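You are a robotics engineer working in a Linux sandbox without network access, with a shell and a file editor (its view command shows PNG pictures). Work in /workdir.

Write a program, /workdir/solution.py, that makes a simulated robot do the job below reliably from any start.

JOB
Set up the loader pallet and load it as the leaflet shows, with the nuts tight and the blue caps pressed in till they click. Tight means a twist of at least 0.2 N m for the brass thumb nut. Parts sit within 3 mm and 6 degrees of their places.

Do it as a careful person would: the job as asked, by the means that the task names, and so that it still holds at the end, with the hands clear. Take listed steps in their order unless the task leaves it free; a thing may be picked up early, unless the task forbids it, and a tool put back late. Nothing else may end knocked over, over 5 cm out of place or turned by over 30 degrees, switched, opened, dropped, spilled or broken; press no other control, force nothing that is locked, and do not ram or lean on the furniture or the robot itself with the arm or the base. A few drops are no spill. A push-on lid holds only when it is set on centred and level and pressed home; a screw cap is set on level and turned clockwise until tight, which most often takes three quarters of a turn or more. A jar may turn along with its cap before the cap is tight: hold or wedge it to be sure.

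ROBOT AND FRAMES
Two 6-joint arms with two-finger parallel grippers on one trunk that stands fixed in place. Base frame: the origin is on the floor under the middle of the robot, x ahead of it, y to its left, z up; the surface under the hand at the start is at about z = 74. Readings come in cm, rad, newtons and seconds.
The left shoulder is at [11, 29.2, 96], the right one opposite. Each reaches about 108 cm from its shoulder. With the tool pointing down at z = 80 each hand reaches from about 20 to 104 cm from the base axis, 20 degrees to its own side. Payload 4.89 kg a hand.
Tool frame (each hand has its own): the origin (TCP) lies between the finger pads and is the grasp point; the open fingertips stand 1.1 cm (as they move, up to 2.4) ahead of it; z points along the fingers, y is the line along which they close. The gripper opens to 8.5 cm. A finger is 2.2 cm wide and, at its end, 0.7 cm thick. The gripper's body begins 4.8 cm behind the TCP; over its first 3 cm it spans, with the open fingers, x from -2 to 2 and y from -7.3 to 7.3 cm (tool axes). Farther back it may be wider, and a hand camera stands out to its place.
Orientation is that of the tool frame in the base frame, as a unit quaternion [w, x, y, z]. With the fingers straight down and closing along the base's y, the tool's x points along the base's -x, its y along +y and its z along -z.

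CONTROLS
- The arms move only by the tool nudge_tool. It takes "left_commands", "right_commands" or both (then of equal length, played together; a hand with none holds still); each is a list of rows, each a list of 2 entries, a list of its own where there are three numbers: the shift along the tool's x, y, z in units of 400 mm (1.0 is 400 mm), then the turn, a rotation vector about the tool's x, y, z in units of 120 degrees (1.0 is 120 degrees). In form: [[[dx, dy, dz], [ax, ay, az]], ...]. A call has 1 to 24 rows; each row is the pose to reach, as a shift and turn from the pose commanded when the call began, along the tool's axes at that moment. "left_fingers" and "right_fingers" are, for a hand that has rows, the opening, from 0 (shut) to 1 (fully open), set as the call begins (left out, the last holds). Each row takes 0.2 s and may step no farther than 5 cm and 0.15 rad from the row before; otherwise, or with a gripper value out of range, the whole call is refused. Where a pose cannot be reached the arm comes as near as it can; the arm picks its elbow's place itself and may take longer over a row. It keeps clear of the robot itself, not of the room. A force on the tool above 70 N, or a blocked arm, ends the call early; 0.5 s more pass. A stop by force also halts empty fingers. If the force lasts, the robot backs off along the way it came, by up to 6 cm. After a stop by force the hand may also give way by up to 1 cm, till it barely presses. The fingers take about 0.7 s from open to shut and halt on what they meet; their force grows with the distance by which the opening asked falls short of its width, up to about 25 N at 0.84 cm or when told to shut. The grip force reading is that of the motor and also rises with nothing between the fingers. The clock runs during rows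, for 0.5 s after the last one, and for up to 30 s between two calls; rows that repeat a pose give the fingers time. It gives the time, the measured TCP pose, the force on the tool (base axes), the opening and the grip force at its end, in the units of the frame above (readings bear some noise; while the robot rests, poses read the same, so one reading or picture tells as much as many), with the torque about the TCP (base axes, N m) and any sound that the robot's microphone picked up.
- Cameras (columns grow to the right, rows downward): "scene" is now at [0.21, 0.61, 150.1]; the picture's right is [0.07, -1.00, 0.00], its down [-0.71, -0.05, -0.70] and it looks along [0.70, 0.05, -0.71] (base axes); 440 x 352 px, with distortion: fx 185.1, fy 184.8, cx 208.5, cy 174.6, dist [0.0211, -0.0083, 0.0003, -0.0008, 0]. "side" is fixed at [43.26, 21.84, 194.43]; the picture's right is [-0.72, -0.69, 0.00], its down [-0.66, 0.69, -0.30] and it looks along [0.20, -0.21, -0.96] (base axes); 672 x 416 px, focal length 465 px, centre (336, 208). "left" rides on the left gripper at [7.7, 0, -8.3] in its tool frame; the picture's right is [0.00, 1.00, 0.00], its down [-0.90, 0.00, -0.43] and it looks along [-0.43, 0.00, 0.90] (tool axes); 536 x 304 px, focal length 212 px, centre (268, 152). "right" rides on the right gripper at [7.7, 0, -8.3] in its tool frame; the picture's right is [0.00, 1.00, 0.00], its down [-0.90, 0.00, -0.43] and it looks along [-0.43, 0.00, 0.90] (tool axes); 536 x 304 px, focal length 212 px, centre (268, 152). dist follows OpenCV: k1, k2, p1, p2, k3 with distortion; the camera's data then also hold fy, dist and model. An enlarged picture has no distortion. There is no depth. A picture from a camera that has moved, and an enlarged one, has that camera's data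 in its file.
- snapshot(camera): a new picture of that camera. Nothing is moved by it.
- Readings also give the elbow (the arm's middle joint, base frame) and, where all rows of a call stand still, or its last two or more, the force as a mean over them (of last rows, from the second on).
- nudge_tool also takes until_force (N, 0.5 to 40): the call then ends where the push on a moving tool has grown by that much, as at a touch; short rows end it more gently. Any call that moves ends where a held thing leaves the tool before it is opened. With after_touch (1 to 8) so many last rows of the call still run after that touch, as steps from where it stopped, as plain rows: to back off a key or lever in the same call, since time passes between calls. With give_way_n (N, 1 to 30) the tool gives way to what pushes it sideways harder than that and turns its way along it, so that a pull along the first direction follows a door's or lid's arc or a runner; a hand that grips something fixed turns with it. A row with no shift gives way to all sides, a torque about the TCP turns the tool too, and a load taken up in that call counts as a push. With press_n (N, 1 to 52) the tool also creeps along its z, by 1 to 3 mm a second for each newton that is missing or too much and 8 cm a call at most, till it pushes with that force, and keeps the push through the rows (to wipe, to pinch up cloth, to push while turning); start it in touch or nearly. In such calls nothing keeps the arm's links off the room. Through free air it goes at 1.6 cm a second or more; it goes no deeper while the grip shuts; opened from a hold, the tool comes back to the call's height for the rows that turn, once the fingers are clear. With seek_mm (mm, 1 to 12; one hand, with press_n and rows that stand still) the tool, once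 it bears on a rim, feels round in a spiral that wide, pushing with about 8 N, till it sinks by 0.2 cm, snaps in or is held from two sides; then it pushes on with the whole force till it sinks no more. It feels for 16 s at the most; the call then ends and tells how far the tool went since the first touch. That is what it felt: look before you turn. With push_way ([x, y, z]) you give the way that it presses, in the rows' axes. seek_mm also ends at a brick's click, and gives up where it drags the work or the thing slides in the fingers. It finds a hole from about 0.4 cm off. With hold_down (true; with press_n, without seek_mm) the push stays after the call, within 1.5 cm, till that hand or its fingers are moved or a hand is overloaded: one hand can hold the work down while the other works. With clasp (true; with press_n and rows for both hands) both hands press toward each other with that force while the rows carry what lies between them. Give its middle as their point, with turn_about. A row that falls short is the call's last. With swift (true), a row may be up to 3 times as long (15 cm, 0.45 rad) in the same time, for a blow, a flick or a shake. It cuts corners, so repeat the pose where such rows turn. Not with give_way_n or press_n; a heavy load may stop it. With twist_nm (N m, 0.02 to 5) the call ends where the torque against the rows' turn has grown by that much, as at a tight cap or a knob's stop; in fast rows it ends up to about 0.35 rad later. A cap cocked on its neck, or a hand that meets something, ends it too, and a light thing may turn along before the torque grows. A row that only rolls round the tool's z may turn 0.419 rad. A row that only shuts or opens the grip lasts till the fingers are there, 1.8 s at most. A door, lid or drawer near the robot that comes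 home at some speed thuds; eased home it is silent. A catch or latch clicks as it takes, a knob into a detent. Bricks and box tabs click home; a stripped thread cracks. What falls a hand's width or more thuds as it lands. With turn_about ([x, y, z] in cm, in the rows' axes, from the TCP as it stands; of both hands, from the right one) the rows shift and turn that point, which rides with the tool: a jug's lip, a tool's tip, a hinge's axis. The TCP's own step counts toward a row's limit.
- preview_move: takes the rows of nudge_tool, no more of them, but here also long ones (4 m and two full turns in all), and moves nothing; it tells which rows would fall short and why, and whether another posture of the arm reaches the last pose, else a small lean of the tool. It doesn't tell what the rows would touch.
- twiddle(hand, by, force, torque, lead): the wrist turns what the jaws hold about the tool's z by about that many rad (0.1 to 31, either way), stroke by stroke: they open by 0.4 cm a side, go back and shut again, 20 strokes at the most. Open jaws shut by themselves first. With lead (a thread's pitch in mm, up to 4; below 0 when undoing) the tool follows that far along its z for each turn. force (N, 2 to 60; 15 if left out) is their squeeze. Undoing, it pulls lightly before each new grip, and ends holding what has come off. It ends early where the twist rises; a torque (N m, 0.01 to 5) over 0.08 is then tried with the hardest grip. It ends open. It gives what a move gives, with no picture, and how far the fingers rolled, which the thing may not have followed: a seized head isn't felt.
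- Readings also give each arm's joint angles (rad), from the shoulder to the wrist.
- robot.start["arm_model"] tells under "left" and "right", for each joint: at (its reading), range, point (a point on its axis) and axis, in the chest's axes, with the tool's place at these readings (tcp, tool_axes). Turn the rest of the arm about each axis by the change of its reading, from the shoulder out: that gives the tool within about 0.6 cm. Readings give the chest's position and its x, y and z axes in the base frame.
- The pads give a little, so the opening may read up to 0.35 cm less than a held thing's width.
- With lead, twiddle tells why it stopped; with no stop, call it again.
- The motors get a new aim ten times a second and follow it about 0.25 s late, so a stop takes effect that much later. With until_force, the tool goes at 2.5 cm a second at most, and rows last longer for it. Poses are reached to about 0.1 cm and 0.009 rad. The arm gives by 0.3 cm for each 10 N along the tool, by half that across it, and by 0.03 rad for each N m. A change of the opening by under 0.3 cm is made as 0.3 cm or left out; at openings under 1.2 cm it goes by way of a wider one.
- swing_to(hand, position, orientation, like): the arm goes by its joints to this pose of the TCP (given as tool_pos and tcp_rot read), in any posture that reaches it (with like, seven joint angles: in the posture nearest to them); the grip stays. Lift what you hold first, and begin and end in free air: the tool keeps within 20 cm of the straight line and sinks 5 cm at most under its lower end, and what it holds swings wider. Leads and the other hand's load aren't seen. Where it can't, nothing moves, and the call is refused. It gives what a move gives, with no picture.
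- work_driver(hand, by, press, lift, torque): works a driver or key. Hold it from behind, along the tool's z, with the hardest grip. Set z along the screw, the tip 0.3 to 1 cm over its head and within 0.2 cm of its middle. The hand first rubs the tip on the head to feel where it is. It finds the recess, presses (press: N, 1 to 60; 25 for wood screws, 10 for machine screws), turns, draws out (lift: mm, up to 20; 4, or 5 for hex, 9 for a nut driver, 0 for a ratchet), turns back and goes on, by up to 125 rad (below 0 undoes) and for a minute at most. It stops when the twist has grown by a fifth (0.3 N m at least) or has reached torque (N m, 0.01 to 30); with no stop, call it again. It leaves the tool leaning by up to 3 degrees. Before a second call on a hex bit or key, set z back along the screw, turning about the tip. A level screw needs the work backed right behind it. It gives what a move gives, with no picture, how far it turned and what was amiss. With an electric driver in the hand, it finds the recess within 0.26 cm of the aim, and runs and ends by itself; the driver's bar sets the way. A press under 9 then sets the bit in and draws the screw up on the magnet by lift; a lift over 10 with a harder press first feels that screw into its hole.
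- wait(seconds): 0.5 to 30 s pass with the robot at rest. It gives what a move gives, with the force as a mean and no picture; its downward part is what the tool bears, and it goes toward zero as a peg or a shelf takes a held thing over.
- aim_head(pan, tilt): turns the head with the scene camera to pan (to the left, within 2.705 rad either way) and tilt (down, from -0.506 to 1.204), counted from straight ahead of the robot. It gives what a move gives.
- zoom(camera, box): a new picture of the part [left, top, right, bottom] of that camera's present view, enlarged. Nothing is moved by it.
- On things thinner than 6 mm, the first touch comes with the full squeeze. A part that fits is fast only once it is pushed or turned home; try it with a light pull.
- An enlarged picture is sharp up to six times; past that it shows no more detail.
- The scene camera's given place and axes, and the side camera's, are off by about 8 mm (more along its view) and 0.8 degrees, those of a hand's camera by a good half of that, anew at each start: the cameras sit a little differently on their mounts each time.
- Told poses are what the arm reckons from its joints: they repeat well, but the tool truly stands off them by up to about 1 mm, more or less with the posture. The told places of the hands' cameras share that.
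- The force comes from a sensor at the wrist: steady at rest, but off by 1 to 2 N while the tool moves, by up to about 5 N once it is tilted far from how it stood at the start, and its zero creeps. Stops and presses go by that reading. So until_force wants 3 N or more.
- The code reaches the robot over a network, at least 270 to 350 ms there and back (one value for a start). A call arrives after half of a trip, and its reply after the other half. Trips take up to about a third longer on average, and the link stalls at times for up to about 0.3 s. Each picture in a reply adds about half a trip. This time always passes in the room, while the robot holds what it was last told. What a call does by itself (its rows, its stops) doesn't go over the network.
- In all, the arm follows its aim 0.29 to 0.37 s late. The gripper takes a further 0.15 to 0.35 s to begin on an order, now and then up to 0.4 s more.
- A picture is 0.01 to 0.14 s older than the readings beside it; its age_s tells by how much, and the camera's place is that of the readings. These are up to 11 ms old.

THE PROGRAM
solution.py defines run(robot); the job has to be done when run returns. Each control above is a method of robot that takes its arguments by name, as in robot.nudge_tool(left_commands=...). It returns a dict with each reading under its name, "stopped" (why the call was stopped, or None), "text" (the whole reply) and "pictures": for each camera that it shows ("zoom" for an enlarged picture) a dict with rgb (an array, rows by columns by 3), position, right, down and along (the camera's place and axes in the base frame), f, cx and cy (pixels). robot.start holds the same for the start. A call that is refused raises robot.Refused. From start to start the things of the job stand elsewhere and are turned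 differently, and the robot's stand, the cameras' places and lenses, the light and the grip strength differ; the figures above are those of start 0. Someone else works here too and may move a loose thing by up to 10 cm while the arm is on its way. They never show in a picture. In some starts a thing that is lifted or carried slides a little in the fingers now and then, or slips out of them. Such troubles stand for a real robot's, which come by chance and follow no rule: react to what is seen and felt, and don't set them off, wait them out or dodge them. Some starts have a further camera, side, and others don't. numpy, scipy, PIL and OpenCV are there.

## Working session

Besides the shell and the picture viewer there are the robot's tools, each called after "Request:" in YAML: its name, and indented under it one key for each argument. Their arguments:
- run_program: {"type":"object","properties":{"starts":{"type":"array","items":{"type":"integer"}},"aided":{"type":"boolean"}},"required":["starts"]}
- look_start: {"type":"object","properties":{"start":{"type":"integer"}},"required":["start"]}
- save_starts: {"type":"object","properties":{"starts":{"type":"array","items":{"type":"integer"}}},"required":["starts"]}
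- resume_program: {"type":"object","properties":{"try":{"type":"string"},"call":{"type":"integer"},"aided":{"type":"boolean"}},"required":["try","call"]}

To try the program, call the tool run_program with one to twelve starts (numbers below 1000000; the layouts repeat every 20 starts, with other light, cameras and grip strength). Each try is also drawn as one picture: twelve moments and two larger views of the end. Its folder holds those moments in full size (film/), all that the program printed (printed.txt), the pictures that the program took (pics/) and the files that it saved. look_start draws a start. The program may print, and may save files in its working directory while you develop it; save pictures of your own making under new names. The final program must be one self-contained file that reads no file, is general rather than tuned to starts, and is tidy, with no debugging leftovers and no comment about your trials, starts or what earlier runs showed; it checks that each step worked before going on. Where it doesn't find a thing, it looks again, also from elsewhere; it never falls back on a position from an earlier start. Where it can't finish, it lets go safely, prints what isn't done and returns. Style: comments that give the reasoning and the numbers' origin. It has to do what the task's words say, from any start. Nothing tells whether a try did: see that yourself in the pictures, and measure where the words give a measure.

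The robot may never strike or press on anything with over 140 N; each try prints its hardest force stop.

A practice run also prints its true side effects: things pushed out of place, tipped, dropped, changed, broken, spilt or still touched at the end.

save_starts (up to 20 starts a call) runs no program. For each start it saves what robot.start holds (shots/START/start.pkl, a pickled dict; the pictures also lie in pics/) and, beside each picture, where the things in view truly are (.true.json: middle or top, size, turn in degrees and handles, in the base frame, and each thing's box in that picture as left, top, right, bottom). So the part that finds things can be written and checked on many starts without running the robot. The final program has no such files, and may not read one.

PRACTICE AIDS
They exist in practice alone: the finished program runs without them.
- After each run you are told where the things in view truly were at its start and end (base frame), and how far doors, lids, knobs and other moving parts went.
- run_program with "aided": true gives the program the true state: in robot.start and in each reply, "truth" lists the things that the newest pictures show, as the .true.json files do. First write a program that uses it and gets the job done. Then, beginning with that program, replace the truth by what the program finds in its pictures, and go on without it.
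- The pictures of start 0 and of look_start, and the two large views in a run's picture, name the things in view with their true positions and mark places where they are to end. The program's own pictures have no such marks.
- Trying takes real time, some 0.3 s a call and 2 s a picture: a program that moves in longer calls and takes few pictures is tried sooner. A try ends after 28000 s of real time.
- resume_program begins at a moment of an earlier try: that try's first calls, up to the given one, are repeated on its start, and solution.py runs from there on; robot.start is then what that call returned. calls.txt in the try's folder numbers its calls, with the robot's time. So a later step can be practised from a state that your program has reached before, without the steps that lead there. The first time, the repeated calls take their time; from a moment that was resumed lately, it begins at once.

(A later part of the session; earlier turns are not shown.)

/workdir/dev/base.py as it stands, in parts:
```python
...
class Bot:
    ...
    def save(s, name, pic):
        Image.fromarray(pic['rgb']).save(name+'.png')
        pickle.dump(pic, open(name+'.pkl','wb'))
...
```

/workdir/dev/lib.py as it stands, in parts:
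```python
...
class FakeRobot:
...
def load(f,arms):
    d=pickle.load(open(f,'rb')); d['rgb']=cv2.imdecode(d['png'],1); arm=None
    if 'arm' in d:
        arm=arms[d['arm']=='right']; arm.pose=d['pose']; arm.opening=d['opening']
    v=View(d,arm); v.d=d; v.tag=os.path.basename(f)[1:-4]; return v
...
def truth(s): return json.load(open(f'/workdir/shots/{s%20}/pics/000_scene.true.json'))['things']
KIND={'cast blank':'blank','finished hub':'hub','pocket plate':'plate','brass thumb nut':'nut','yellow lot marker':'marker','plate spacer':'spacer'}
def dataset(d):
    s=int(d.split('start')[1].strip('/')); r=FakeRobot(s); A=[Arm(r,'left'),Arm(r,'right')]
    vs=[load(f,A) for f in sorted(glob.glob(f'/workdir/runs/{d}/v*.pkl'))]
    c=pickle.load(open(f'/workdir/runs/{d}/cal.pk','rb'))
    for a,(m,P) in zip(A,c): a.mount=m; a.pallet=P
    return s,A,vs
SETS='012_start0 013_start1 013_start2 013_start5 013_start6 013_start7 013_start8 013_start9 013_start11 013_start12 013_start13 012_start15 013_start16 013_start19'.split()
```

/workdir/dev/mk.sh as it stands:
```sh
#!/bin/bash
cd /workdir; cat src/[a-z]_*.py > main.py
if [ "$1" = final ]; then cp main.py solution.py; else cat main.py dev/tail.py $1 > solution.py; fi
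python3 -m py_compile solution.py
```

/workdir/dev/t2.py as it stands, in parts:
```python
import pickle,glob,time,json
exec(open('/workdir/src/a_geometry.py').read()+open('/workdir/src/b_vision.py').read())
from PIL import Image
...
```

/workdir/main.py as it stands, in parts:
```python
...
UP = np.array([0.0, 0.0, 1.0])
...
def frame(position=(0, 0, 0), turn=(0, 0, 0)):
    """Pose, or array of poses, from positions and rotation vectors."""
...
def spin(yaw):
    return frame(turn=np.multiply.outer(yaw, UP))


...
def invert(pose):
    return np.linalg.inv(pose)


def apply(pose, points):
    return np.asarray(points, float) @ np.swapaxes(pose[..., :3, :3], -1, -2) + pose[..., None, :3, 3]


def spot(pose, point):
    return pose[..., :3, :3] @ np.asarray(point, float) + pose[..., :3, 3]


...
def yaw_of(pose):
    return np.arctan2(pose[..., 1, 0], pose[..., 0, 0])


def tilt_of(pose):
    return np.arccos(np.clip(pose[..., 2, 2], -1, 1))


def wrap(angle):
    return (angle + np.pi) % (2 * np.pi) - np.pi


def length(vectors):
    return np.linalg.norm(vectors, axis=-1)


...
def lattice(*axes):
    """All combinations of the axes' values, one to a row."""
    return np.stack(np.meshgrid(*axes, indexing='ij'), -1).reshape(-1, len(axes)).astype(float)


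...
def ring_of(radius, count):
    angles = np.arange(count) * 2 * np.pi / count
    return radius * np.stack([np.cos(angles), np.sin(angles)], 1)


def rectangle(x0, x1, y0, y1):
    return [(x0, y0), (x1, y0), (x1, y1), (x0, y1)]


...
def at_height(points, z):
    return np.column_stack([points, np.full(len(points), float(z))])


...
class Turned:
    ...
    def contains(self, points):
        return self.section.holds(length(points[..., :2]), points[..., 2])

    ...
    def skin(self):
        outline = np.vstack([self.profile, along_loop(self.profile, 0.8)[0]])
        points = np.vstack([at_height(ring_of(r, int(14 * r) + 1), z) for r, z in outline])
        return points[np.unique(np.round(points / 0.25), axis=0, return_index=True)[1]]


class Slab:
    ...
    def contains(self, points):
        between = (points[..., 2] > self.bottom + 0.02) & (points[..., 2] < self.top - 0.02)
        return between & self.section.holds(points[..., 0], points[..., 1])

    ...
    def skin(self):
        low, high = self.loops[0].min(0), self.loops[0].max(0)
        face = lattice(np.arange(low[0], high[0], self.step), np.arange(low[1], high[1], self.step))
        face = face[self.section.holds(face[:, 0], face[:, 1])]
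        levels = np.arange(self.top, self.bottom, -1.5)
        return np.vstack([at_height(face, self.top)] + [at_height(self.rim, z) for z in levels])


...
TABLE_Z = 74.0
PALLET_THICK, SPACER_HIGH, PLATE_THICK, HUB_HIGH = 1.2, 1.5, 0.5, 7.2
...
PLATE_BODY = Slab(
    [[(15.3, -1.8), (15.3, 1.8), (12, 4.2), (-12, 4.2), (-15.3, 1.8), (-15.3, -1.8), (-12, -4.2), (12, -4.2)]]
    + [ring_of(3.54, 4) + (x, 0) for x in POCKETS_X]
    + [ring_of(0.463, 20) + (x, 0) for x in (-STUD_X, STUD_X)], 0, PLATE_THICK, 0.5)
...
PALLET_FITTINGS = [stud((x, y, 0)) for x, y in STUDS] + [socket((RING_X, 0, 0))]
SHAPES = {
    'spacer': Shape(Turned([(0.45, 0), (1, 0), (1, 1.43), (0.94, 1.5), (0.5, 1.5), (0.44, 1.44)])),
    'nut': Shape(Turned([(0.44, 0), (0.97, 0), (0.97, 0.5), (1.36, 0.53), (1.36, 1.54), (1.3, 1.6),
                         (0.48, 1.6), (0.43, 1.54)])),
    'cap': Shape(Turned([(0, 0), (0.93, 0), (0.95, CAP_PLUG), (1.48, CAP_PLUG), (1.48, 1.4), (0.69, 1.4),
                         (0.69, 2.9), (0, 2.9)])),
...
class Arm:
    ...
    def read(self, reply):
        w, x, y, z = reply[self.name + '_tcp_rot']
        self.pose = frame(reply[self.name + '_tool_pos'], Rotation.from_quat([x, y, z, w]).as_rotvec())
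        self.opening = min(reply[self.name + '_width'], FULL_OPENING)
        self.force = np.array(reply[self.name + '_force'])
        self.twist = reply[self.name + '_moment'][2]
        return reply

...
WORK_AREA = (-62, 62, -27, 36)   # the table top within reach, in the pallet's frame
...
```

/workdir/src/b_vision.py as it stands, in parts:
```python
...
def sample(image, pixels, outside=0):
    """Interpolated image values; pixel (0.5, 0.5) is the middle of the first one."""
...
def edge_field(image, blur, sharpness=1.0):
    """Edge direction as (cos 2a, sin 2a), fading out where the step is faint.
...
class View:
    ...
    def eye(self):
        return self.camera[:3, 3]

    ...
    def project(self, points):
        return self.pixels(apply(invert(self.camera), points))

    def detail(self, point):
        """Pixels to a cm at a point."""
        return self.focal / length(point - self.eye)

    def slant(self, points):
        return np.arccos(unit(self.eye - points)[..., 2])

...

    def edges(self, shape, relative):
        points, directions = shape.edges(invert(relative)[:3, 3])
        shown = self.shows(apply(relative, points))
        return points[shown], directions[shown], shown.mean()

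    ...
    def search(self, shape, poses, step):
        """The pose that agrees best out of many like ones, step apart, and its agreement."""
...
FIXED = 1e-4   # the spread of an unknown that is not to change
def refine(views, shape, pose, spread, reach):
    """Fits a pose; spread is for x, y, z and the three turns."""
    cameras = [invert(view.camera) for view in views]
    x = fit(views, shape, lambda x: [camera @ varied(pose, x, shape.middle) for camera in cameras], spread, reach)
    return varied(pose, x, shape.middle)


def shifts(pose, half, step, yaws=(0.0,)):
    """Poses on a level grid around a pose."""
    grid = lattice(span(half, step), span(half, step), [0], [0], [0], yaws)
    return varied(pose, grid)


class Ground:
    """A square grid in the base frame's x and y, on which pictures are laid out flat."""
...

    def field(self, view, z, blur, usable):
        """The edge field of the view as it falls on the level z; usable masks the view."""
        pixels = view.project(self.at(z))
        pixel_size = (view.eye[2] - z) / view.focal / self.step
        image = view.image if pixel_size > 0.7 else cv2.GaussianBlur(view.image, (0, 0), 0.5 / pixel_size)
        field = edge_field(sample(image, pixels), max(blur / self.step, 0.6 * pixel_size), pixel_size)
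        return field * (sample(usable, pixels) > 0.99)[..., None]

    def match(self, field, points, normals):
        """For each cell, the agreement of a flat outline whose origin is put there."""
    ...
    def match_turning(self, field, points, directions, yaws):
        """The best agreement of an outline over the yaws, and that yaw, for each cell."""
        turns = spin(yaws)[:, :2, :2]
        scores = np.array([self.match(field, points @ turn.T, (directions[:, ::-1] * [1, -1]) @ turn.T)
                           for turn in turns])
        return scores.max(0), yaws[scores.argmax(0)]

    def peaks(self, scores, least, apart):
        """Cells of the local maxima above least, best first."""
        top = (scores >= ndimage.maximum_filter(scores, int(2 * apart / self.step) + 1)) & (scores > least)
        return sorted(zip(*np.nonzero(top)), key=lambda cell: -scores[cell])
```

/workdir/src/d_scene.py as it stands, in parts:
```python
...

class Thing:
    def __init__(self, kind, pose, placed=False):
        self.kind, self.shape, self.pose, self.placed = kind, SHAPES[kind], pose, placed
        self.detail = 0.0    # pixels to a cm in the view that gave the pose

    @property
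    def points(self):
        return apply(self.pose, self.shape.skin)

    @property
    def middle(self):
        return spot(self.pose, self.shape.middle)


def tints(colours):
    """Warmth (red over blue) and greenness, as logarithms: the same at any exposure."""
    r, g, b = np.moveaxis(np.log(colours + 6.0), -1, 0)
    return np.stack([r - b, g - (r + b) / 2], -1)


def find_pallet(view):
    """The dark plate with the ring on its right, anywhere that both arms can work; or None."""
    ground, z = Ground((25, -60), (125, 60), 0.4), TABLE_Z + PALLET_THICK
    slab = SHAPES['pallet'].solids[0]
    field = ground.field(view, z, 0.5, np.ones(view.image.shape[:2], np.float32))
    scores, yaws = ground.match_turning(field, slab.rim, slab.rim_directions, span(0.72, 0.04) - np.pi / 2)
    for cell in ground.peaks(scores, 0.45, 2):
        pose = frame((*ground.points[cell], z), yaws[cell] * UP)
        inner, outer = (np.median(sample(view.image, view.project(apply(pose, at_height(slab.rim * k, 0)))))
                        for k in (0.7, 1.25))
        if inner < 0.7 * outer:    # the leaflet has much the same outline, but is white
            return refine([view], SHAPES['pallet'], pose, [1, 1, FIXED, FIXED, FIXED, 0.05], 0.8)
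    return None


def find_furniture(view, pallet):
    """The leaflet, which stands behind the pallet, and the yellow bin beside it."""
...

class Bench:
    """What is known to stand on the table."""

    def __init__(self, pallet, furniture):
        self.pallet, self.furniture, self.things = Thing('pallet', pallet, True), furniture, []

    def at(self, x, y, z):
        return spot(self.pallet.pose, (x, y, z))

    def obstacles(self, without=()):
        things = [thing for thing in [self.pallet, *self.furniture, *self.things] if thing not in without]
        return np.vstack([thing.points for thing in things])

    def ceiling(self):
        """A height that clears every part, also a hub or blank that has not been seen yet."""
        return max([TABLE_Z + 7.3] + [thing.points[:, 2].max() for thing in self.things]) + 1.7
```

View /tmp/a.png

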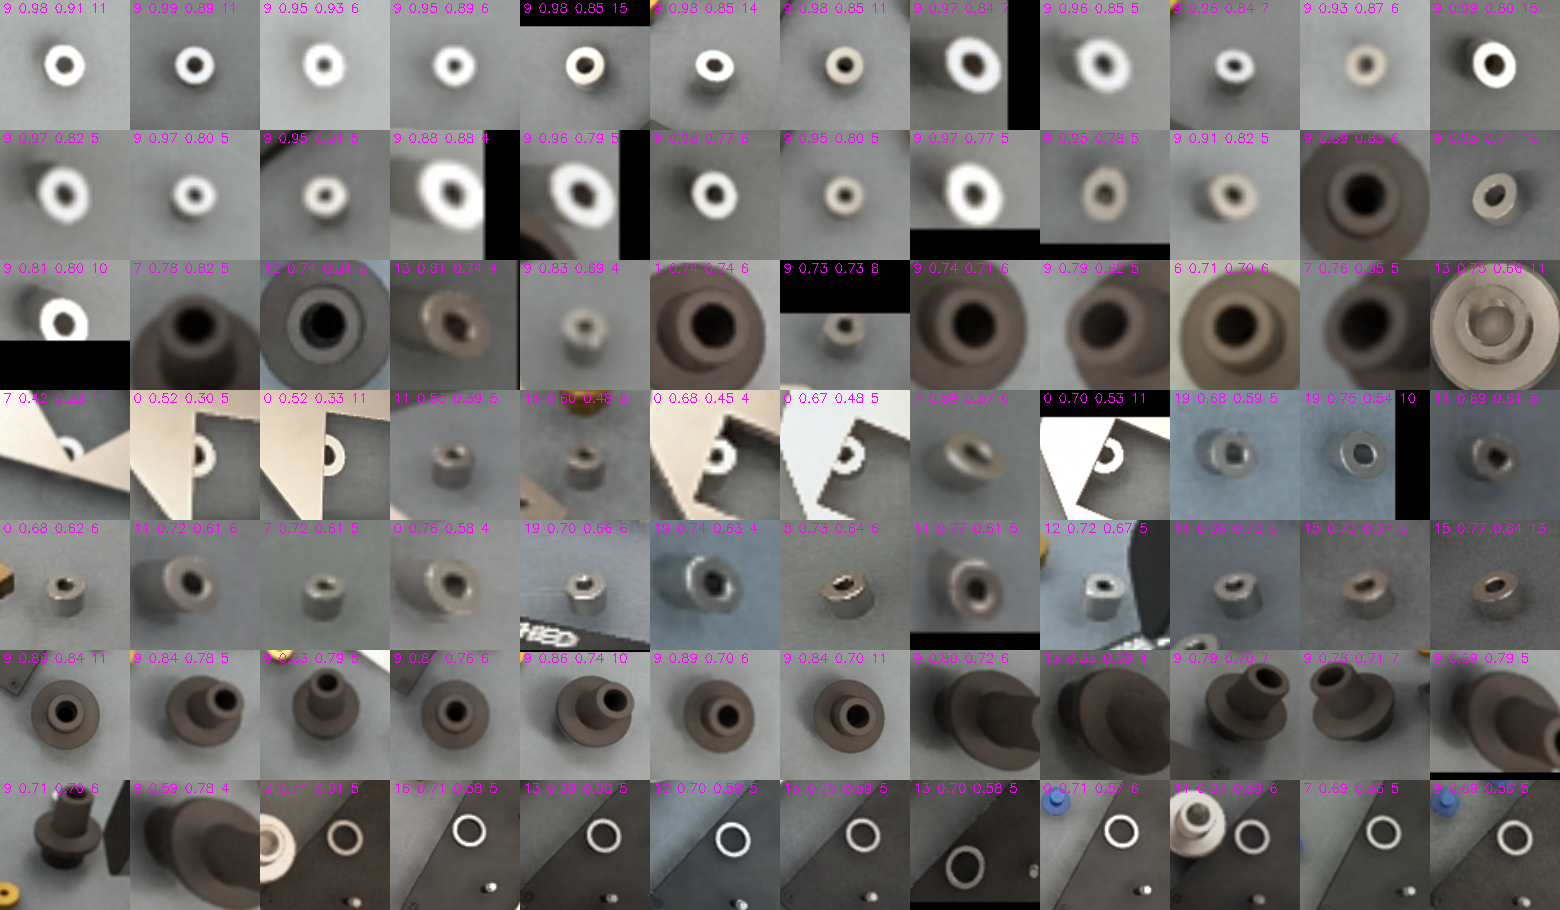

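```bash
cd /workdir && python3 - <<'E'
s=open('src/d_scene.py').read()
old=s[s.index("class Thing:"):s.index("def tints")]
new='''class Thing:
    def __init__(self, kind, pose, placed=False, quality=0.0):
        self.kind, self.shape, self.pose, self.placed = kind, SHAPES[kind], pose, placed
        self.quality = quality    # of the view that gave the pose
        self.failures = 0

    @property
    def points(self):
        return apply(self.pose, self.shape.skin)

    @property
    def middle(self):
        return spot(self.pose, self.shape.middle)

    def mask(self, view, margin=0.0):
        """The part of the picture that the thing takes up, widened by margin (cm)."""
        margin *= view.detail(self.middle)
        if self.kind != 'plate':
            return view.mask([self.points], margin)
        loops = [view.project(apply(self.pose, at_height(loop, PLATE_THICK))) for loop in PLATE_BODY.loops[:4]]
        return view.painted(loops, margin)

    def collides(self, other):
        """Whether the two would have to share room."""
        if length(self.middle - other.middle) > self.shape.radius + other.shape.radius + 4:
            return False
        small, large = sorted((self, other), key=lambda thing: thing.shape.radius)
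        if small.kind == large.kind:
            return length(small.middle - large.middle) < (2.5 if small.kind == 'plate' else 1.6 * small.shape.radius)
        inside = apply(invert(large.pose), small.points)
        if large.kind == 'plate':
            return large.shape.contains(inside).mean() > 0.2
        return np.mean((length(inside[:, :2]) < large.shape.radius) & (inside[:, 2] > large.shape.low[2] - 0.1)) > 0.4


'''
s=s.replace(old,new)
old=s[s.index("class Bench:"):]
new='''class Bench:
    """What is known to stand on the table."""

    def __init__(self, pallet, furniture):
        self.pallet, self.furniture, self.things = Thing('pallet', pallet, True), furniture, []
        corners = apply(pallet, at_height(rectangle(*WORK_AREA), 0))[:, :2]
        self.ground = Ground(corners.min(0), corners.max(0), 0.4)
        self.surface = np.full(self.ground.points.shape[:2], UNSEEN)

    def at(self, x, y, z):
        return spot(self.pallet.pose, (x, y, z))

    def over_pallet(self, points, margin=0.0):
        inside = (points[..., :2] - self.pallet.pose[:2, 3]) @ self.pallet.pose[:2, :2]
        return np.all((inside > self.pallet.shape.low[:2] - margin) & (inside < self.pallet.shape.high[:2] + margin), -1)

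    def level(self, points):
        """The height that a part stands on at these places."""
        return TABLE_Z + PALLET_THICK * self.over_pallet(points)

    def loose(self, kind=None):
        return [thing for thing in self.things if not thing.placed and kind in (None, thing.kind)]

    def obstacles(self, without=()):
        things = [thing for thing in [self.pallet, *self.furniture, *self.things] if thing not in without]
        wood = self.ground.at(TABLE_Z + REST_HIGH)[self.surface == WOOD]
        return np.vstack([wood] + [thing.points for thing in things])

    def ceiling(self):
        """A height that clears every part, also a hub or blank that has not been seen yet."""
        return max([TABLE_Z + 7.3] + [thing.points[:, 2].max() for thing in self.things]) + 1.7
'''
s=s.replace(old,new)
s=s.replace("class Thing:","""WORK_AREA = (-63, 63, -29, 37)          # the table top within reach, in the pallet's frame
REST_HIGH = 1.4                         # the wooden rests that the plates come on
UNSEEN, BARE, WOOD, OTHER = range(4)    # what a spot of the table looks like


class Thing:""",1)
open('src/d_scene.py','w').write(s)

s=open('src/b_vision.py').read()
s=s.replace('''    def edges(self, shape, relative):
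''','''    def painted(self, polygons, margin):
        """A mask of the picture: polygons (pixels), widened by so many pixels."""
        mask = np.zeros(self.image.shape[:2], np.uint8)
        polygons = [np.clip(polygon, -1e4, 1e4).astype(np.int32) for polygon in polygons]
        cv2.fillPoly(mask, polygons, 1)
        return cv2.polylines(mask, polygons, True, 1, 2 * int(margin) + 1) > 0

    def mask(self, clouds, margin):
        """The part of the picture that convex things take up, each given by points."""
        hulls = [cv2.convexHull(self.project(points).astype(np.float32))[:, 0] for points in clouds]
        return np.any([self.painted([hull], margin) for hull in hulls], 0)

    def within(self, mask, points):
        return sample(mask.astype(np.float32), self.project(points)) > 0.99

    def edges(self, shape, relative):
''',1)
s=s.replace('''    def field(self, view, z, blur, usable):
        """The edge field of the view as it falls on the level z; usable masks the view."""
        pixels = view.project(self.at(z))
        pixel_size = (view.eye[2] - z) / view.focal / self.step
        image = view.image if pixel_size > 0.7 else cv2.GaussianBlur(view.image, (0, 0), 0.5 / pixel_size)
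        field = edge_field(sample(image, pixels), max(blur / self.step, 0.6 * pixel_size), pixel_size)
        return field * (sample(usable, pixels) > 0.99)[..., None]
''','''    def picture(self, view, z):
        """The view as it falls on the level z, and the size of its pixels in cells."""
        pixel_size = (view.eye[2] - np.mean(z)) / view.focal / self.step
        image = view.image if pixel_size > 0.7 else cv2.GaussianBlur(view.image, (0, 0), 0.5 / pixel_size)
        return sample(image, view.project(self.at(z))), pixel_size

    def field(self, view, z, blur, usable):
        """The edge field of that picture; usable masks the view."""
        picture, pixel_size = self.picture(view, z)
        field = edge_field(picture, max(blur / self.step, 0.6 * pixel_size), pixel_size)
        return field * view.within(usable, self.at(z))[..., None]
''')
open('src/b_vision.py','w').write(s)
E
cat > src/e_finding.py <<'E'
# ----------------------------------------------------------- finding parts

# The circles (height, radius) by which an upright round part is first noticed.
CIRCLES = {'hub': [(3.4, 3.3), (7.25, 1.6), (7.25, 1.05)],
           'cap': [(1.5, 1.48), (2.9, 0.69)],
           'nut': [(1.5, 1.36), (1.5, 0.46)],
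           'spacer': [(1.5, 1.0), (1.5, 0.47)]}
# Bounds on warmth, greenness and brightness, as logarithms against the table's.
# Brass that glares is nearly white, so there the size has to decide.
COLOURS = {'hub': [(-0.2, 0.35), (-0.1, 0.1), (-0.25, 9)],
           'blank': [(-0.1, 0.4), (-0.1, 0.1), (-9, -0.25)],
           'cap': [(-9, -0.35), (-9, 9), (-9, 9)],
           'nut': [(0.0, 9), (-0.01, 9), (-9, 9)],
           'spacer': [(-0.2, 0.32), (-0.08, 0.08), (-0.5, 9)],
           'marker': [(0.55, 9), (0.1, 9), (-9, 9)],
           'plate': [(-0.2, 0.5), (-0.1, 0.1), (-0.3, 9)]}
# The least agreement of a part's edges; chance matches stay some 0.1 below.
SURE = {'hub': 0.5, 'blank': 0.5, 'cap': 0.45, 'nut': 0.65, 'spacer': 0.58, 'marker': 0.45, 'plate': 0.5}
LEVEL = [0.5, 0.5, FIXED, FIXED, FIXED, 0.15]    # spreads of a part that stands upright
FREE = [0.7, 0.7, 0.7, 0.12, 0.12, 0.12]         # and of one that may lie anyhow


def settle(views, kind, pose, reach=0.4):
    """Fits a part that stands on the table or the pallet.  The plates may lie askew."""
    return refine(views, SHAPES[kind], pose, FREE if kind == 'plate' else LEVEL, reach)


class Survey:
    """One hand-camera view, laid out on the table, and what it tells about the bench."""

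    STEEPEST = 0.85   # beyond this slant the parts hide one another too much

    def __init__(self, view, bench):
        self.view, self.bench = view, bench
        blocking = [apply(view.tool, lattice(*box.T)) for box in view.fingers]
        blocking += [thing.points for thing in bench.furniture]
        self.usable = ~view.mask(blocking, view.focal / 50)
        if view.arm.held:
            self.usable &= ~Thing(view.arm.held.kind, view.tool @ view.arm.hold).mask(view, 0.4)
        self.pixel = (view.eye[2] - TABLE_Z) / view.focal
        cells = bench.ground.at(TABLE_Z)
        self.cells = view.within(self.usable, cells) & (view.slant(cells) < self.STEEPEST)
        bare = cells[self.cells & ~bench.over_pallet(cells, 2) & view.within(self.uncovered(), cells)]
        # Each picture has its own exposure and cast, so colours count against the table's.
        self.table = np.median(sample(view.image, view.project(bare)), 0) if len(bare) > 60 else None

    def uncovered(self, without=(), margin=0.0, kinds=SHAPES):
        """The usable part of the picture that no known thing takes up."""
        things = [thing for thing in self.bench.things if thing not in without and thing.kind in kinds]
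        fittings = [apply(self.bench.pallet.pose @ solid.pose, solid.skin()) for solid in PALLET_FITTINGS]
        return self.usable & ~np.any([self.view.mask(fittings, 0)] + [t.mask(self.view, margin) for t in things], 0)

    def ground(self, step):
        seen = self.bench.ground.points[self.cells]
        return Ground(seen.min(0) - 2, seen.max(0) + 2, step)

    def contrast(self, colours):
        """Warmth, greenness and brightness against the table's."""
        brightness = np.log((colours.mean(-1, keepdims=True) + 6) / (self.table.mean() + 6))
        return np.concatenate([tints(colours) - tints(self.table), brightness], -1)

    def has_colour(self, kind, colours):
        low, high = np.transpose(COLOURS[kind])
        return np.all((colours > low) & (colours < high), -1)

    def looks_like(self, kind, pose):
        shape = SHAPES[kind]
        points = apply(pose, shape.skin[shape.skin[:, 2] > 0.45 * np.percentile(shape.skin[:, 2], 80)])
        colours = sample(self.view.image, self.view.project(points[self.view.within(self.usable, points)]))
        return len(colours) > 5 and self.has_colour(kind, np.median(self.contrast(colours), 0))

    def plates(self):
        ground, z = self.ground(0.3), TABLE_Z + REST_HIGH
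        field = ground.field(self.view, z + PLATE_THICK, 0.4, self.usable)
        scores, yaws = ground.match_turning(field, PLATE_BODY.rim, PLATE_BODY.rim_directions, np.arange(0, np.pi, 0.06))
        for cell in ground.peaks(scores, 0.33, 5)[:3]:
            flat = frame((*ground.points[cell], z), yaws[cell] * UP)
            tilts = [flat @ frame(turn=(0, tilt, 0)) for tilt in (0, -0.13, 0.13)]
            fits = [settle([self.view], 'plate', pose, 1.3) for pose in tilts]
            yield 'plate', max(fits, key=lambda pose: self.view.score(SHAPES['plate'], pose))

    def round_parts(self):
        ground = self.ground(float(np.clip(self.pixel, 0.08, 0.15)))
        level = self.bench.level(ground.points)
        fields = {z: ground.field(self.view, level + z, 0.1, self.usable) for z in (1.5, 2.9, 3.4, 7.25)}
        for kind, circles in CIRCLES.items():
            each = np.array([ground.match(fields[z], ring_of(r, 48), ring_of(1, 48)) for z, r in circles])
            for cell in ground.peaks(each.mean(0) * (each.min(0) > 0.25), 0.55, 1.0)[:12]:
                pose = frame((*ground.points[cell], level[cell]))
                yield 'blank' if kind == 'hub' and self.looks_like('blank', pose) else kind, pose

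    def markers(self):
        """The marker shows no full circle, so it is sought round each yellow patch."""
        ground, shape = self.ground(0.3), SHAPES['marker']
        yellow = self.has_colour('marker', self.contrast(ground.picture(self.view, TABLE_Z + 3)[0]))
        yellow &= self.view.within(self.uncovered(margin=0.2, kinds=['nut']), ground.at(TABLE_Z + 3))
        labels, count = ndimage.label(yellow)
        for points in (ground.points[labels == n + 1] for n in range(count)):
            if 3 < len(points) * ground.step ** 2 < 45:
                middle = points.mean(0)
                pose = frame((*middle, self.bench.level(middle)))
                tries = [self.view.search(shape, shifts(pose @ spin(yaw), 1.2, 0.2), 0.25) for yaw in np.arange(0, np.pi, 0.2)]
                yield 'marker', max(tries, key=lambda found: found[1])[0]

    def quality(self, thing, share):
        return self.view.detail(thing.middle) * np.cos(self.view.slant(thing.middle)) ** 2 * share ** 2

    def in_plain_sight(self, thing, without=()):
        """Whether most of the thing lies in the picture, with nothing known in front of it."""
        taller = thing.points[:, 2].max() - 0.3
        lower = [other for other in self.bench.things if other.points[:, 2].max() < taller]
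        clear = self.view.within(self.uncovered([thing, *without, *lower]), thing.points)
        return clear.mean() > 0.7 and self.view.slant(thing.middle) < self.STEEPEST

    def enter(self, kind, pose):
        """Checks a candidate and enters it on the bench; gives the thing that it is, or None."""
        view, things = self.view, self.bench.things
        thing = Thing(kind, pose)
        rivals = [other for other in things if other.collides(thing)]
        if any(other.placed for other in rivals) or not self.looks_like(kind, pose):
            return None
        if kind != 'plate' and not self.in_plain_sight(thing, [other for other in rivals if other.shape.radius < 1.5 * thing.shape.radius]):
            return None
        thing.pose = settle([view], kind, pose)
        score, share = view.score(thing.shape, thing.pose)
        thing.quality = self.quality(thing, share)
        if score < SURE[kind] or share < 0.6:
            return None
        for other in rivals:
            better = score > view.score(other.shape, other.pose)[0] + 0.1
            if other.kind == kind:
                moved = better and cKDTree(other.points).query(thing.points)[0].max() > 0.8
                if moved or thing.quality > other.quality:
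                    other.pose, other.quality = thing.pose, thing.quality
                return other
            if not better:
                return None
        things[:] = [other for other in things if other not in rivals] + [thing]
        return thing

    def update(self):
        """Brings the bench up to date; gives the loose things that this view confirms."""
        if self.table is None:
            return []
        seen = [self.enter(*found) for finder in (self.plates, self.round_parts, self.markers) for found in finder()]
        for thing in self.bench.loose():
            if thing not in seen and self.in_plain_sight(thing):
                pose = settle([self.view], thing.kind, thing.pose)
                if self.view.score(thing.shape, pose)[0] < 0.7 * SURE[thing.kind] or not self.looks_like(thing.kind, pose):
                    self.bench.things.remove(thing)
        self.map_surface()
        return [thing for thing in seen if thing]

    def map_surface(self):
        ground, z = self.bench.ground, TABLE_Z + REST_HIGH / 2
        warmth, green, brightness = np.moveaxis(self.contrast(ground.picture(self.view, z)[0]), -1, 0)
        # Shadows are soft and keep the table's tint; a part's edge is a step.
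        step = ndimage.morphological_gradient(brightness, 3)
        bare = (np.abs(warmth) < 0.13) & (np.abs(brightness) < 0.6) & (step < 0.2)
        wood = (warmth > 0.35) & (green < 0.12)
        cells = self.cells & (self.view.slant(ground.at(z)) < 0.65) & ~self.bench.over_pallet(ground.points, 0.8)
        cells &= self.view.within(self.uncovered(margin=0.5), ground.at(z))
        self.bench.surface[cells] = np.select([bare, wood], [BARE, WOOD], OTHER)[cells]
E
dev/mk.sh; cd dev; cat >> lib.py <<'E'
def mapimg(B,T=(),scale=1.6):
    im=np.array([(40,40,40),(150,160,170),(200,140,60),(200,60,60)],np.uint8)[B.surface]
    im=cv2.resize(im,None,fx=scale,fy=scale,interpolation=cv2.INTER_NEAREST)
    C=dict(plate=(255,255,255),spacer=(0,255,255),nut=(255,255,0),cap=(0,0,255),hub=(0,255,0),blank=(255,0,255),marker=(255,128,0))
    for t in [B.pallet]+B.furniture+B.things:
        for x,y in ((t.points[:,:2]-B.ground.low)/B.ground.step*scale).astype(int):
            if 0<=y<im.shape[0] and 0<=x<im.shape[1]: im[y,x]=C.get(t.kind,(0,0,0))
    return np.ascontiguousarray(im.transpose(1,0,2)[::-1,::-1])
E
cat > t7.py <<'E'
from lib import *
from collections import Counter
for d in sys.argv[1:]:
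    s,A,vs=dataset(d); B=Bench(A[0].pallet,find_furniture(vs[0],find_pallet(vs[0])))
    T=[(KIND[t['name']],np.array(t['centre']),t) for t in truth(s)]
    t0=time.time(); n=0
    for v in vs[1:]:
        if 'survey' in v.tag: Survey(v,B).update(); n+=1
    c=Counter(t.kind for t in B.things); print(d,dict(c),'%.1f s/view'%((time.time()-t0)/n))
    out=[]
    for k,c,t in T:
        m=[x for x in B.things if x.kind==k]; m=min(m,key=lambda x:length(x.middle-c)) if m else None
        e=length(m.middle-c) if m else 99
        if e>0.25: out.append(f'{k} {c} err {e:.2f}')
        elif k in('plate','marker'): out.append(f'{k} dyaw {np.degrees(wrap(2*(yaw_of(m.pose)-np.radians(t["yaw"])))/2):.1f} tilt {np.degrees(tilt_of(m.pose)):.1f}/{t["tilt"]}')
    print('   ','; '.join(out),flush=True)
    Image.fromarray(mapimg(B)).save(f'/tmp/map{s}.png'); pickle.dump(([(t.kind,t.pose,t.quality) for t in B.things],B.surface),open(f'/workdir/runs/{d}/map.pk','wb'))
E
cat > par.sh <<'E'
#!/bin/bash
# par.sh script : run on all data sets, two processes
S=$(python3 -c "from lib import *; print(' '.join(SETS))"); P=$1; set -- $S
export OMP_NUM_THREADS=1 OPENBLAS_NUM_THREADS=1
python3 $P ${@:1:7} > /tmp/o1 2>&1 & python3 $P ${@:8:7} > /tmp/o2 2>&1; wait; cat /tmp/o1 /tmp/o2
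E
chmod +x par.sh; time ./par.sh t7.py
```

```text
012_start0 {'plate': 4, 'cap': 3, 'nut': 4, 'spacer': 3, 'blank': 3, 'hub': 3, 'marker': 1} 1.6 s/view
    spacer [61.1 35.8 74.7] err 9.90; plate dyaw 0.0 tilt 5.0/4; plate [ 59.9 -21.7  76.5] err 0.62; hub [ 91.1 -24.2  77.6] err 0.31; hub [ 91.  -34.   77.6] err 0.27; hub [ 82.9 -44.1  77.6] err 0.40; marker [ 63.  -43.7  76.9] err 0.32
013_start1 {'plate': 2, 'hub': 3, 'nut': 4, 'spacer': 4, 'blank': 3, 'marker': 1, 'cap': 3} 1.7 s/view
    plate dyaw -0.1 tilt 3.1/3; plate dyaw 0.4 tilt 0.1/0; marker dyaw -0.8 tilt 0.0/0
013_start2 {'plate': 4, 'blank': 3, 'cap': 3, 'nut': 4, 'spacer': 4, 'hub': 3, 'marker': 1} 1.7 s/view
    plate dyaw 0.3 tilt 3.8/4; plate dyaw -0.1 tilt 0.4/0; marker dyaw -0.3 tilt 0.0/0
013_start5 {'plate': 3, 'cap': 3, 'spacer': 4, 'marker': 1, 'blank': 3, 'nut': 4, 'hub': 3} 1.8 s/view
    plate dyaw 0.0 tilt 0.7/0; plate dyaw -0.1 tilt 0.4/0; marker dyaw -1.4 tilt 0.0/0
013_start6 {'plate': 3, 'hub': 3, 'nut': 4, 'spacer': 4, 'blank': 3, 'cap': 3, 'marker': 1} 1.8 s/view
    plate [58.6 12.2 76.5] err 0.28; plate dyaw -0.3 tilt 0.3/0; marker dyaw -0.8 tilt 0.0/0
013_start7 {'plate': 3, 'cap': 3, 'nut': 4, 'spacer': 3, 'blank': 3, 'hub': 3, 'marker': 1} 2.0 s/view
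    spacer [48.2 25.8 74.8] err 38.96; plate dyaw -0.3 tilt 0.1/0; plate [ 50.5 -32.3  76.5] err 0.27; marker dyaw -2.8 tilt 0.0/0
013_start8 {'plate': 2, 'cap': 3, 'nut': 4, 'blank': 3, 'spacer': 4, 'hub': 3, 'marker': 1} 1.5 s/view
    plate dyaw -0.2 tilt 4.5/4; plate dyaw 0.3 tilt 0.6/1; marker dyaw -0.1 tilt 0.0/0
013_start9 {'plate': 2, 'blank': 3, 'cap': 3, 'nut': 4, 'spacer': 4, 'marker': 1, 'hub': 3} 1.7 s/view
    spacer [41.9 39.3 74.8] err 1.47; spacer [51.8 31.2 74.8] err 0.66; plate [44.1 12.1 76.4] err 0.26; plate dyaw 0.1 tilt 2.0/2; blank [68.6 12.8 77.7] err 0.91; blank [55.7 23.2 77.7] err 1.13; blank [66.  41.1 77.7] err 1.03; marker dyaw 2.5 tilt 0.0/0; nut [74.3  4.4 74.8] err 0.65; nut [78.5 20.7 74.8] err 0.43
013_start11 {'plate': 3, 'hub': 3, 'cap': 3, 'nut': 4, 'spacer': 4, 'blank': 3, 'marker': 1} 1.7 s/view
    plate dyaw -0.1 tilt 12.4/12; plate dyaw 0.6 tilt 4.2/4; marker dyaw -0.0 tilt 0.0/0
013_start12 {'plate': 3, 'nut': 4, 'spacer': 4, 'blank': 3, 'cap': 3, 'hub': 3, 'marker': 1} 1.8 s/view
    plate dyaw 0.2 tilt 4.0/3; plate dyaw 0.5 tilt 0.1/0; marker dyaw 1.1 tilt 0.0/0
013_start13 {'plate': 3, 'hub': 3, 'nut': 4, 'spacer': 4, 'blank': 3, 'cap': 3, 'marker': 1} 2.0 s/view
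    plate dyaw 0.5 tilt 0.5/0; plate dyaw 0.2 tilt 0.4/0; blank [78.1 32.1 77.7] err 0.26; blank [64.3 49.7 77.7] err 0.30; marker dyaw 1.8 tilt 0.0/0; nut [69.5 34.8 74.8] err 0.34
012_start15 {'plate': 3, 'cap': 3, 'nut': 4, 'spacer': 4, 'marker': 1, 'blank': 3, 'hub': 3} 1.7 s/view
    plate dyaw 0.2 tilt 0.6/0; plate dyaw -0.2 tilt 0.2/0; marker dyaw -0.7 tilt 0.0/0
013_start16 {'plate': 2, 'blank': 3, 'cap': 3, 'nut': 4, 'spacer': 4, 'marker': 1, 'hub': 3} 2.0 s/view
    plate dyaw 0.2 tilt 4.3/4; plate [ 56.6 -19.4  76.3] err 0.26; marker dyaw -0.8 tilt 0.0/0
013_start19 {'plate': 2, 'hub': 3, 'nut': 4, 'spacer': 4, 'blank': 3, 'cap': 3, 'marker': 1} 1.6 s/view
    plate [45.7 14.5 76.5] err 0.28; plate dyaw -0.2 tilt 0.1/0; marker dyaw 1.1 tilt 0.0/0
real	4m22.376s
user	8m26.722s
sys	0m1.958s
```

```bash
cd /workdir/dev && python3 -c "
from lib import *
for s in range(20):
    r=FakeRobot(s); P=r.start['pictures']
    print(s,[(k,P[k]['rgb'].shape[:2],round(P[k]['f'],1),P[k]['cx'],P[k]['cy'],P[k].get('fy'),P[k].get('dist')) for k in ('left','right')], 'S' if P['scene'].get('dist') is not None else '')
print(P['left'].keys(),P['scene'].keys())
for d in ('013_start9','012_start0','013_start13'):
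    s,A,vs=dataset(d); M,_=pickle.load(open(f'/workdir/runs/{d}/map.pk','rb'))
    print(d,vs[1].d.keys())
    for t in truth(s):
        k=KIND[t['name']]; c=np.array(t['centre']); e=min([spot(p,SHAPES[k].middle)-c for kk,p,q in M if kk==k],key=length); print('  ',k,c,e)
    print([(p[:3,3],q) for k,p,q in M if k=='plate'])
" | cut -c1-250
```

```text
0 [('left', (304, 536), 212.0, 268.0, 152.0, None, None), ('right', (304, 536), 212.0, 268.0, 152.0, None, None)] S
1 [('left', (304, 536), 212.0, 268.0, 152.0, None, None), ('right', (304, 536), 212.0, 268.0, 152.0, None, None)] S
2 [('left', (304, 536), 212.0, 268.0, 152.0, None, None), ('right', (304, 536), 212.0, 268.0, 152.0, None, None)] S
3 [('left', (304, 536), 212.0, 268.0, 152.0, None, None), ('right', (304, 536), 212.0, 268.0, 152.0, None, None)] S
4 [('left', (304, 536), 212.0, 268.0, 152.0, None, None), ('right', (304, 536), 212.0, 268.0, 152.0, None, None)] S
5 [('left', (304, 536), 212.0, 268.0, 152.0, None, None), ('right', (304, 536), 212.0, 268.0, 152.0, None, None)] S
6 [('left', (304, 536), 212.0, 268.0, 152.0, None, None), ('right', (304, 536), 212.0, 268.0, 152.0, None, None)] S
7 [('left', (304, 536), 212.0, 268.0, 152.0, None, None), ('right', (304, 536), 212.0, 268.0, 152.0, None, None)] S
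8 [('left', (304, 536), 212.0, 268.0, 152.0, None, None), ('right', (304, 536), 212.0, 268.0, 152.0, None, None)] S
9 [('left', (304, 536), 212.0, 268.0, 152.0, None, None), ('right', (304, 536), 212.0, 268.0, 152.0, None, None)] S
10 [('left', (304, 536), 212.0, 268.0, 152.0, None, None), ('right', (304, 536), 212.0, 268.0, 152.0, None, None)] S
11 [('left', (304, 536), 212.0, 268.0, 152.0, None, None), ('right', (304, 536), 212.0, 268.0, 152.0, None, None)] S
12 [('left', (304, 536), 212.0, 268.0, 152.0, None, None), ('right', (304, 536), 212.0, 268.0, 152.0, None, None)] S
13 [('left', (304, 536), 212.0, 268.0, 152.0, None, None), ('right', (304, 536), 212.0, 268.0, 152.0, None, None)] S
14 [('left', (304, 536), 212.0, 268.0, 152.0, None, None), ('right', (304, 536), 212.0, 268.0, 152.0, None, None)] S
15 [('left', (304, 536), 212.0, 268.0, 152.0, None, None), ('right', (304, 536), 212.0, 268.0, 152.0, None, None)] S
16 [('left', (304, 536), 212.0, 268.0, 152.0, None, None), ('right', (304, 536), 212.0, 268.0, 152.0, None, None)] S
17 [('left', (304, 536), 212.0, 268.0, 152.0, None, None), ('right', (304, 536), 212.0, 268.0, 152.0, None, None)] S
18 [('left', (304, 536), 212.0, 268.0, 152.0, None, None), ('right', (304, 536), 212.0, 268.0, 152.0, None, None)] S
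19 [('left', (304, 536), 212.0, 268.0, 152.0, None, None), ('right', (304, 536), 212.0, 268.0, 152.0, None, None)] S
dict_keys(['position', 'right', 'down', 'along', 'f', 'cx', 'cy', 'age_s', 'rgb']) dict_keys(['position', 'right', 'down', 'along', 'f', 'cx', 'cy', 'fy', 'dist', 'model', 'age_s', 'rgb'])
013_start9 dict_keys(['position', 'right', 'down', 'along', 'f', 'cx', 'cy', 'age_s', 'png', 'arm', 'pose', 'opening', 'mount', 'held', 'hold', 'rgb'])
   spacer [38.9 -6.8 74.8] [-0.02 -0.13 -0.05]
   spacer [59.5 11.8 74.8] [-0.04 -0.06 -0.05]
   spacer [41.9 39.3 74.8] [ 1.42  0.37 -0.05]
   spacer [51.8 31.2 74.8] [ 0.64  0.14 -0.05]
   plate [44.1 12.1 76.4] [-0.2   0.1  -0.13]
   plate [ 46.5 -21.   76.5] [-0.03  0.1   0.02]
   blank [68.6 12.8 77.7] [ 0.91 -0.08 -0.05]
   hub [ 71.  -32.2  77.6] [-0.04  0.06 -0.  ]
   blank [55.7 23.2 77.7] [ 1.13  0.03 -0.05]
   hub [ 60.3 -47.2  77.6] [-0.01 -0.05 -0.  ]
   blank [66.  41.1 77.7] [ 1.02  0.13 -0.05]
   hub [ 54.5 -65.4  77.6] [-0.06  0.18 -0.  ]
   marker [ 38.5 -40.   76.9] [-0.01  0.09 -0.  ]
   nut [53.5 14.1 74.8] [ 0.03 -0.13 -0.  ]
   nut [74.3  4.4 74.8] [ 0.65 -0.08 -0.  ]
   nut [78.5 20.7 74.8] [ 0.38  0.19 -0.  ]
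[(array([ 46.43, -20.92,  75.12]), np.float64(5.437773845884886)), (array([43.77, 12.09, 74.88]), np.float64(1.3846308546318142))]
012_start0 dict_keys(['position', 'right', 'down', 'along', 'f', 'cx', 'cy', 'age_s', 'png', 'arm', 'pose', 'opening', 'mount', 'held', 'hold', 'rgb'])
   spacer [62.2 45.6 74.8] [-0.03  0.04 -0.05]
   spacer [67.1 23.7 74.8] [-0.04  0.02 -0.05]
   spacer [96.5 35.9 74.8] [-0.15 -0.05 -0.05]
   spacer [61.1 35.8 74.7] [1.07 9.84 0.05]
   plate [63.8 45.5 76. ] [-0.12  0.09  0.18]
   plate [ 59.9 -21.7  76.5] [-0.23 -0.16  0.55]
   blank [84.8 24.3 77.7] [-0.09 -0.07 -0.05]
   hub [ 91.1 -24.2  77.6] [-0.21 -0.23  0.  ]
   blank [100.3  27.2  77.7] [-0.09 -0.08 -0.05]
   hub [ 91.  -34.   77.6] [-0.24 -0.13  0.  ]
   blank [85.7 42.  77.7] [-0.03 -0.01 -0.05]
   hub [ 82.9 -44.1  77.6] [-0.37 -0.14  0.  ]
   marker [ 63.  -43.7  76.9] [-0.29 -0.12 -0.  ]
   nut [93.2 40.3 74.8] [-0.08 -0.02 -0.  ]
   nut [63.9  3.9 74.8] [-0.09  0.09 -0.  ]
   nut [92.3 52.8 74.8] [-0.04 -0.04 -0.  ]
[(array([ 59.65, -21.88,  75.65]), np.float64(11.236067015839328)), (array([63.74, 45.48, 74.79]), np.float64(9.322180143708195)), (array([66.85, 52.84, 74.4 ]), np.float64(6.805443659354567)), (array([60.61, 38.13, 75.28]), np.float64(4.929090162083
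013_start13 dict_keys(['position', 'right', 'down', 'along', 'f', 'cx', 'cy', 'age_s', 'png', 'arm', 'pose', 'opening', 'mount', 'held', 'hold', 'rgb'])
   spacer [79.7 50.7 74.8] [-0.04  0.2  -0.05]
   spacer [52.8 40.7 74.8] [-0.02  0.17 -0.05]
   spacer [89.9 23.  74.8] [ 0.13  0.07 -0.05]
   spacer [93.3 34.7 74.8] [ 0.08  0.04 -0.05]
   plate [50.9 19.5 76.5] [-0.13 -0.07  0.04]
   plate [ 51.3 -14.5  76.5] [-0.1  -0.03  0.11]
   blank [75.6 20.5 77.7] [-0.07  0.02 -0.05]
   hub [ 81.7 -24.5  77.6] [-0.04 -0.11  0.  ]
   blank [78.1 32.1 77.7] [-0.05  0.25 -0.05]
   hub [ 68.2 -28.8  77.6] [-0.06 -0.03 -0.  ]
   blank [64.3 49.7 77.7] [ 0.11  0.28 -0.05]
   hub [ 71.2 -57.3  77.6] [-0.06 -0.08 -0.  ]
   marker [ 78.2 -34.6  76.9] [-0.11 -0.04 -0.  ]
   nut [61.8 21.9 74.8] [ 0.19  0.15 -0.  ]
   nut [48.  39.5 74.8] [-0.11  0.13  0.  ]
   nut [69.5 34.8 74.8] [-0.14  0.3  -0.  ]
[(array([50.76, 19.42, 75.14]), np.float64(1.602949868653092)), (array([ 51.2 , -14.53,  75.21]), np.float64(8.652944235944789)), (array([53.37, -6.82, 75.14]), np.float64(4.34352671975432))]
```

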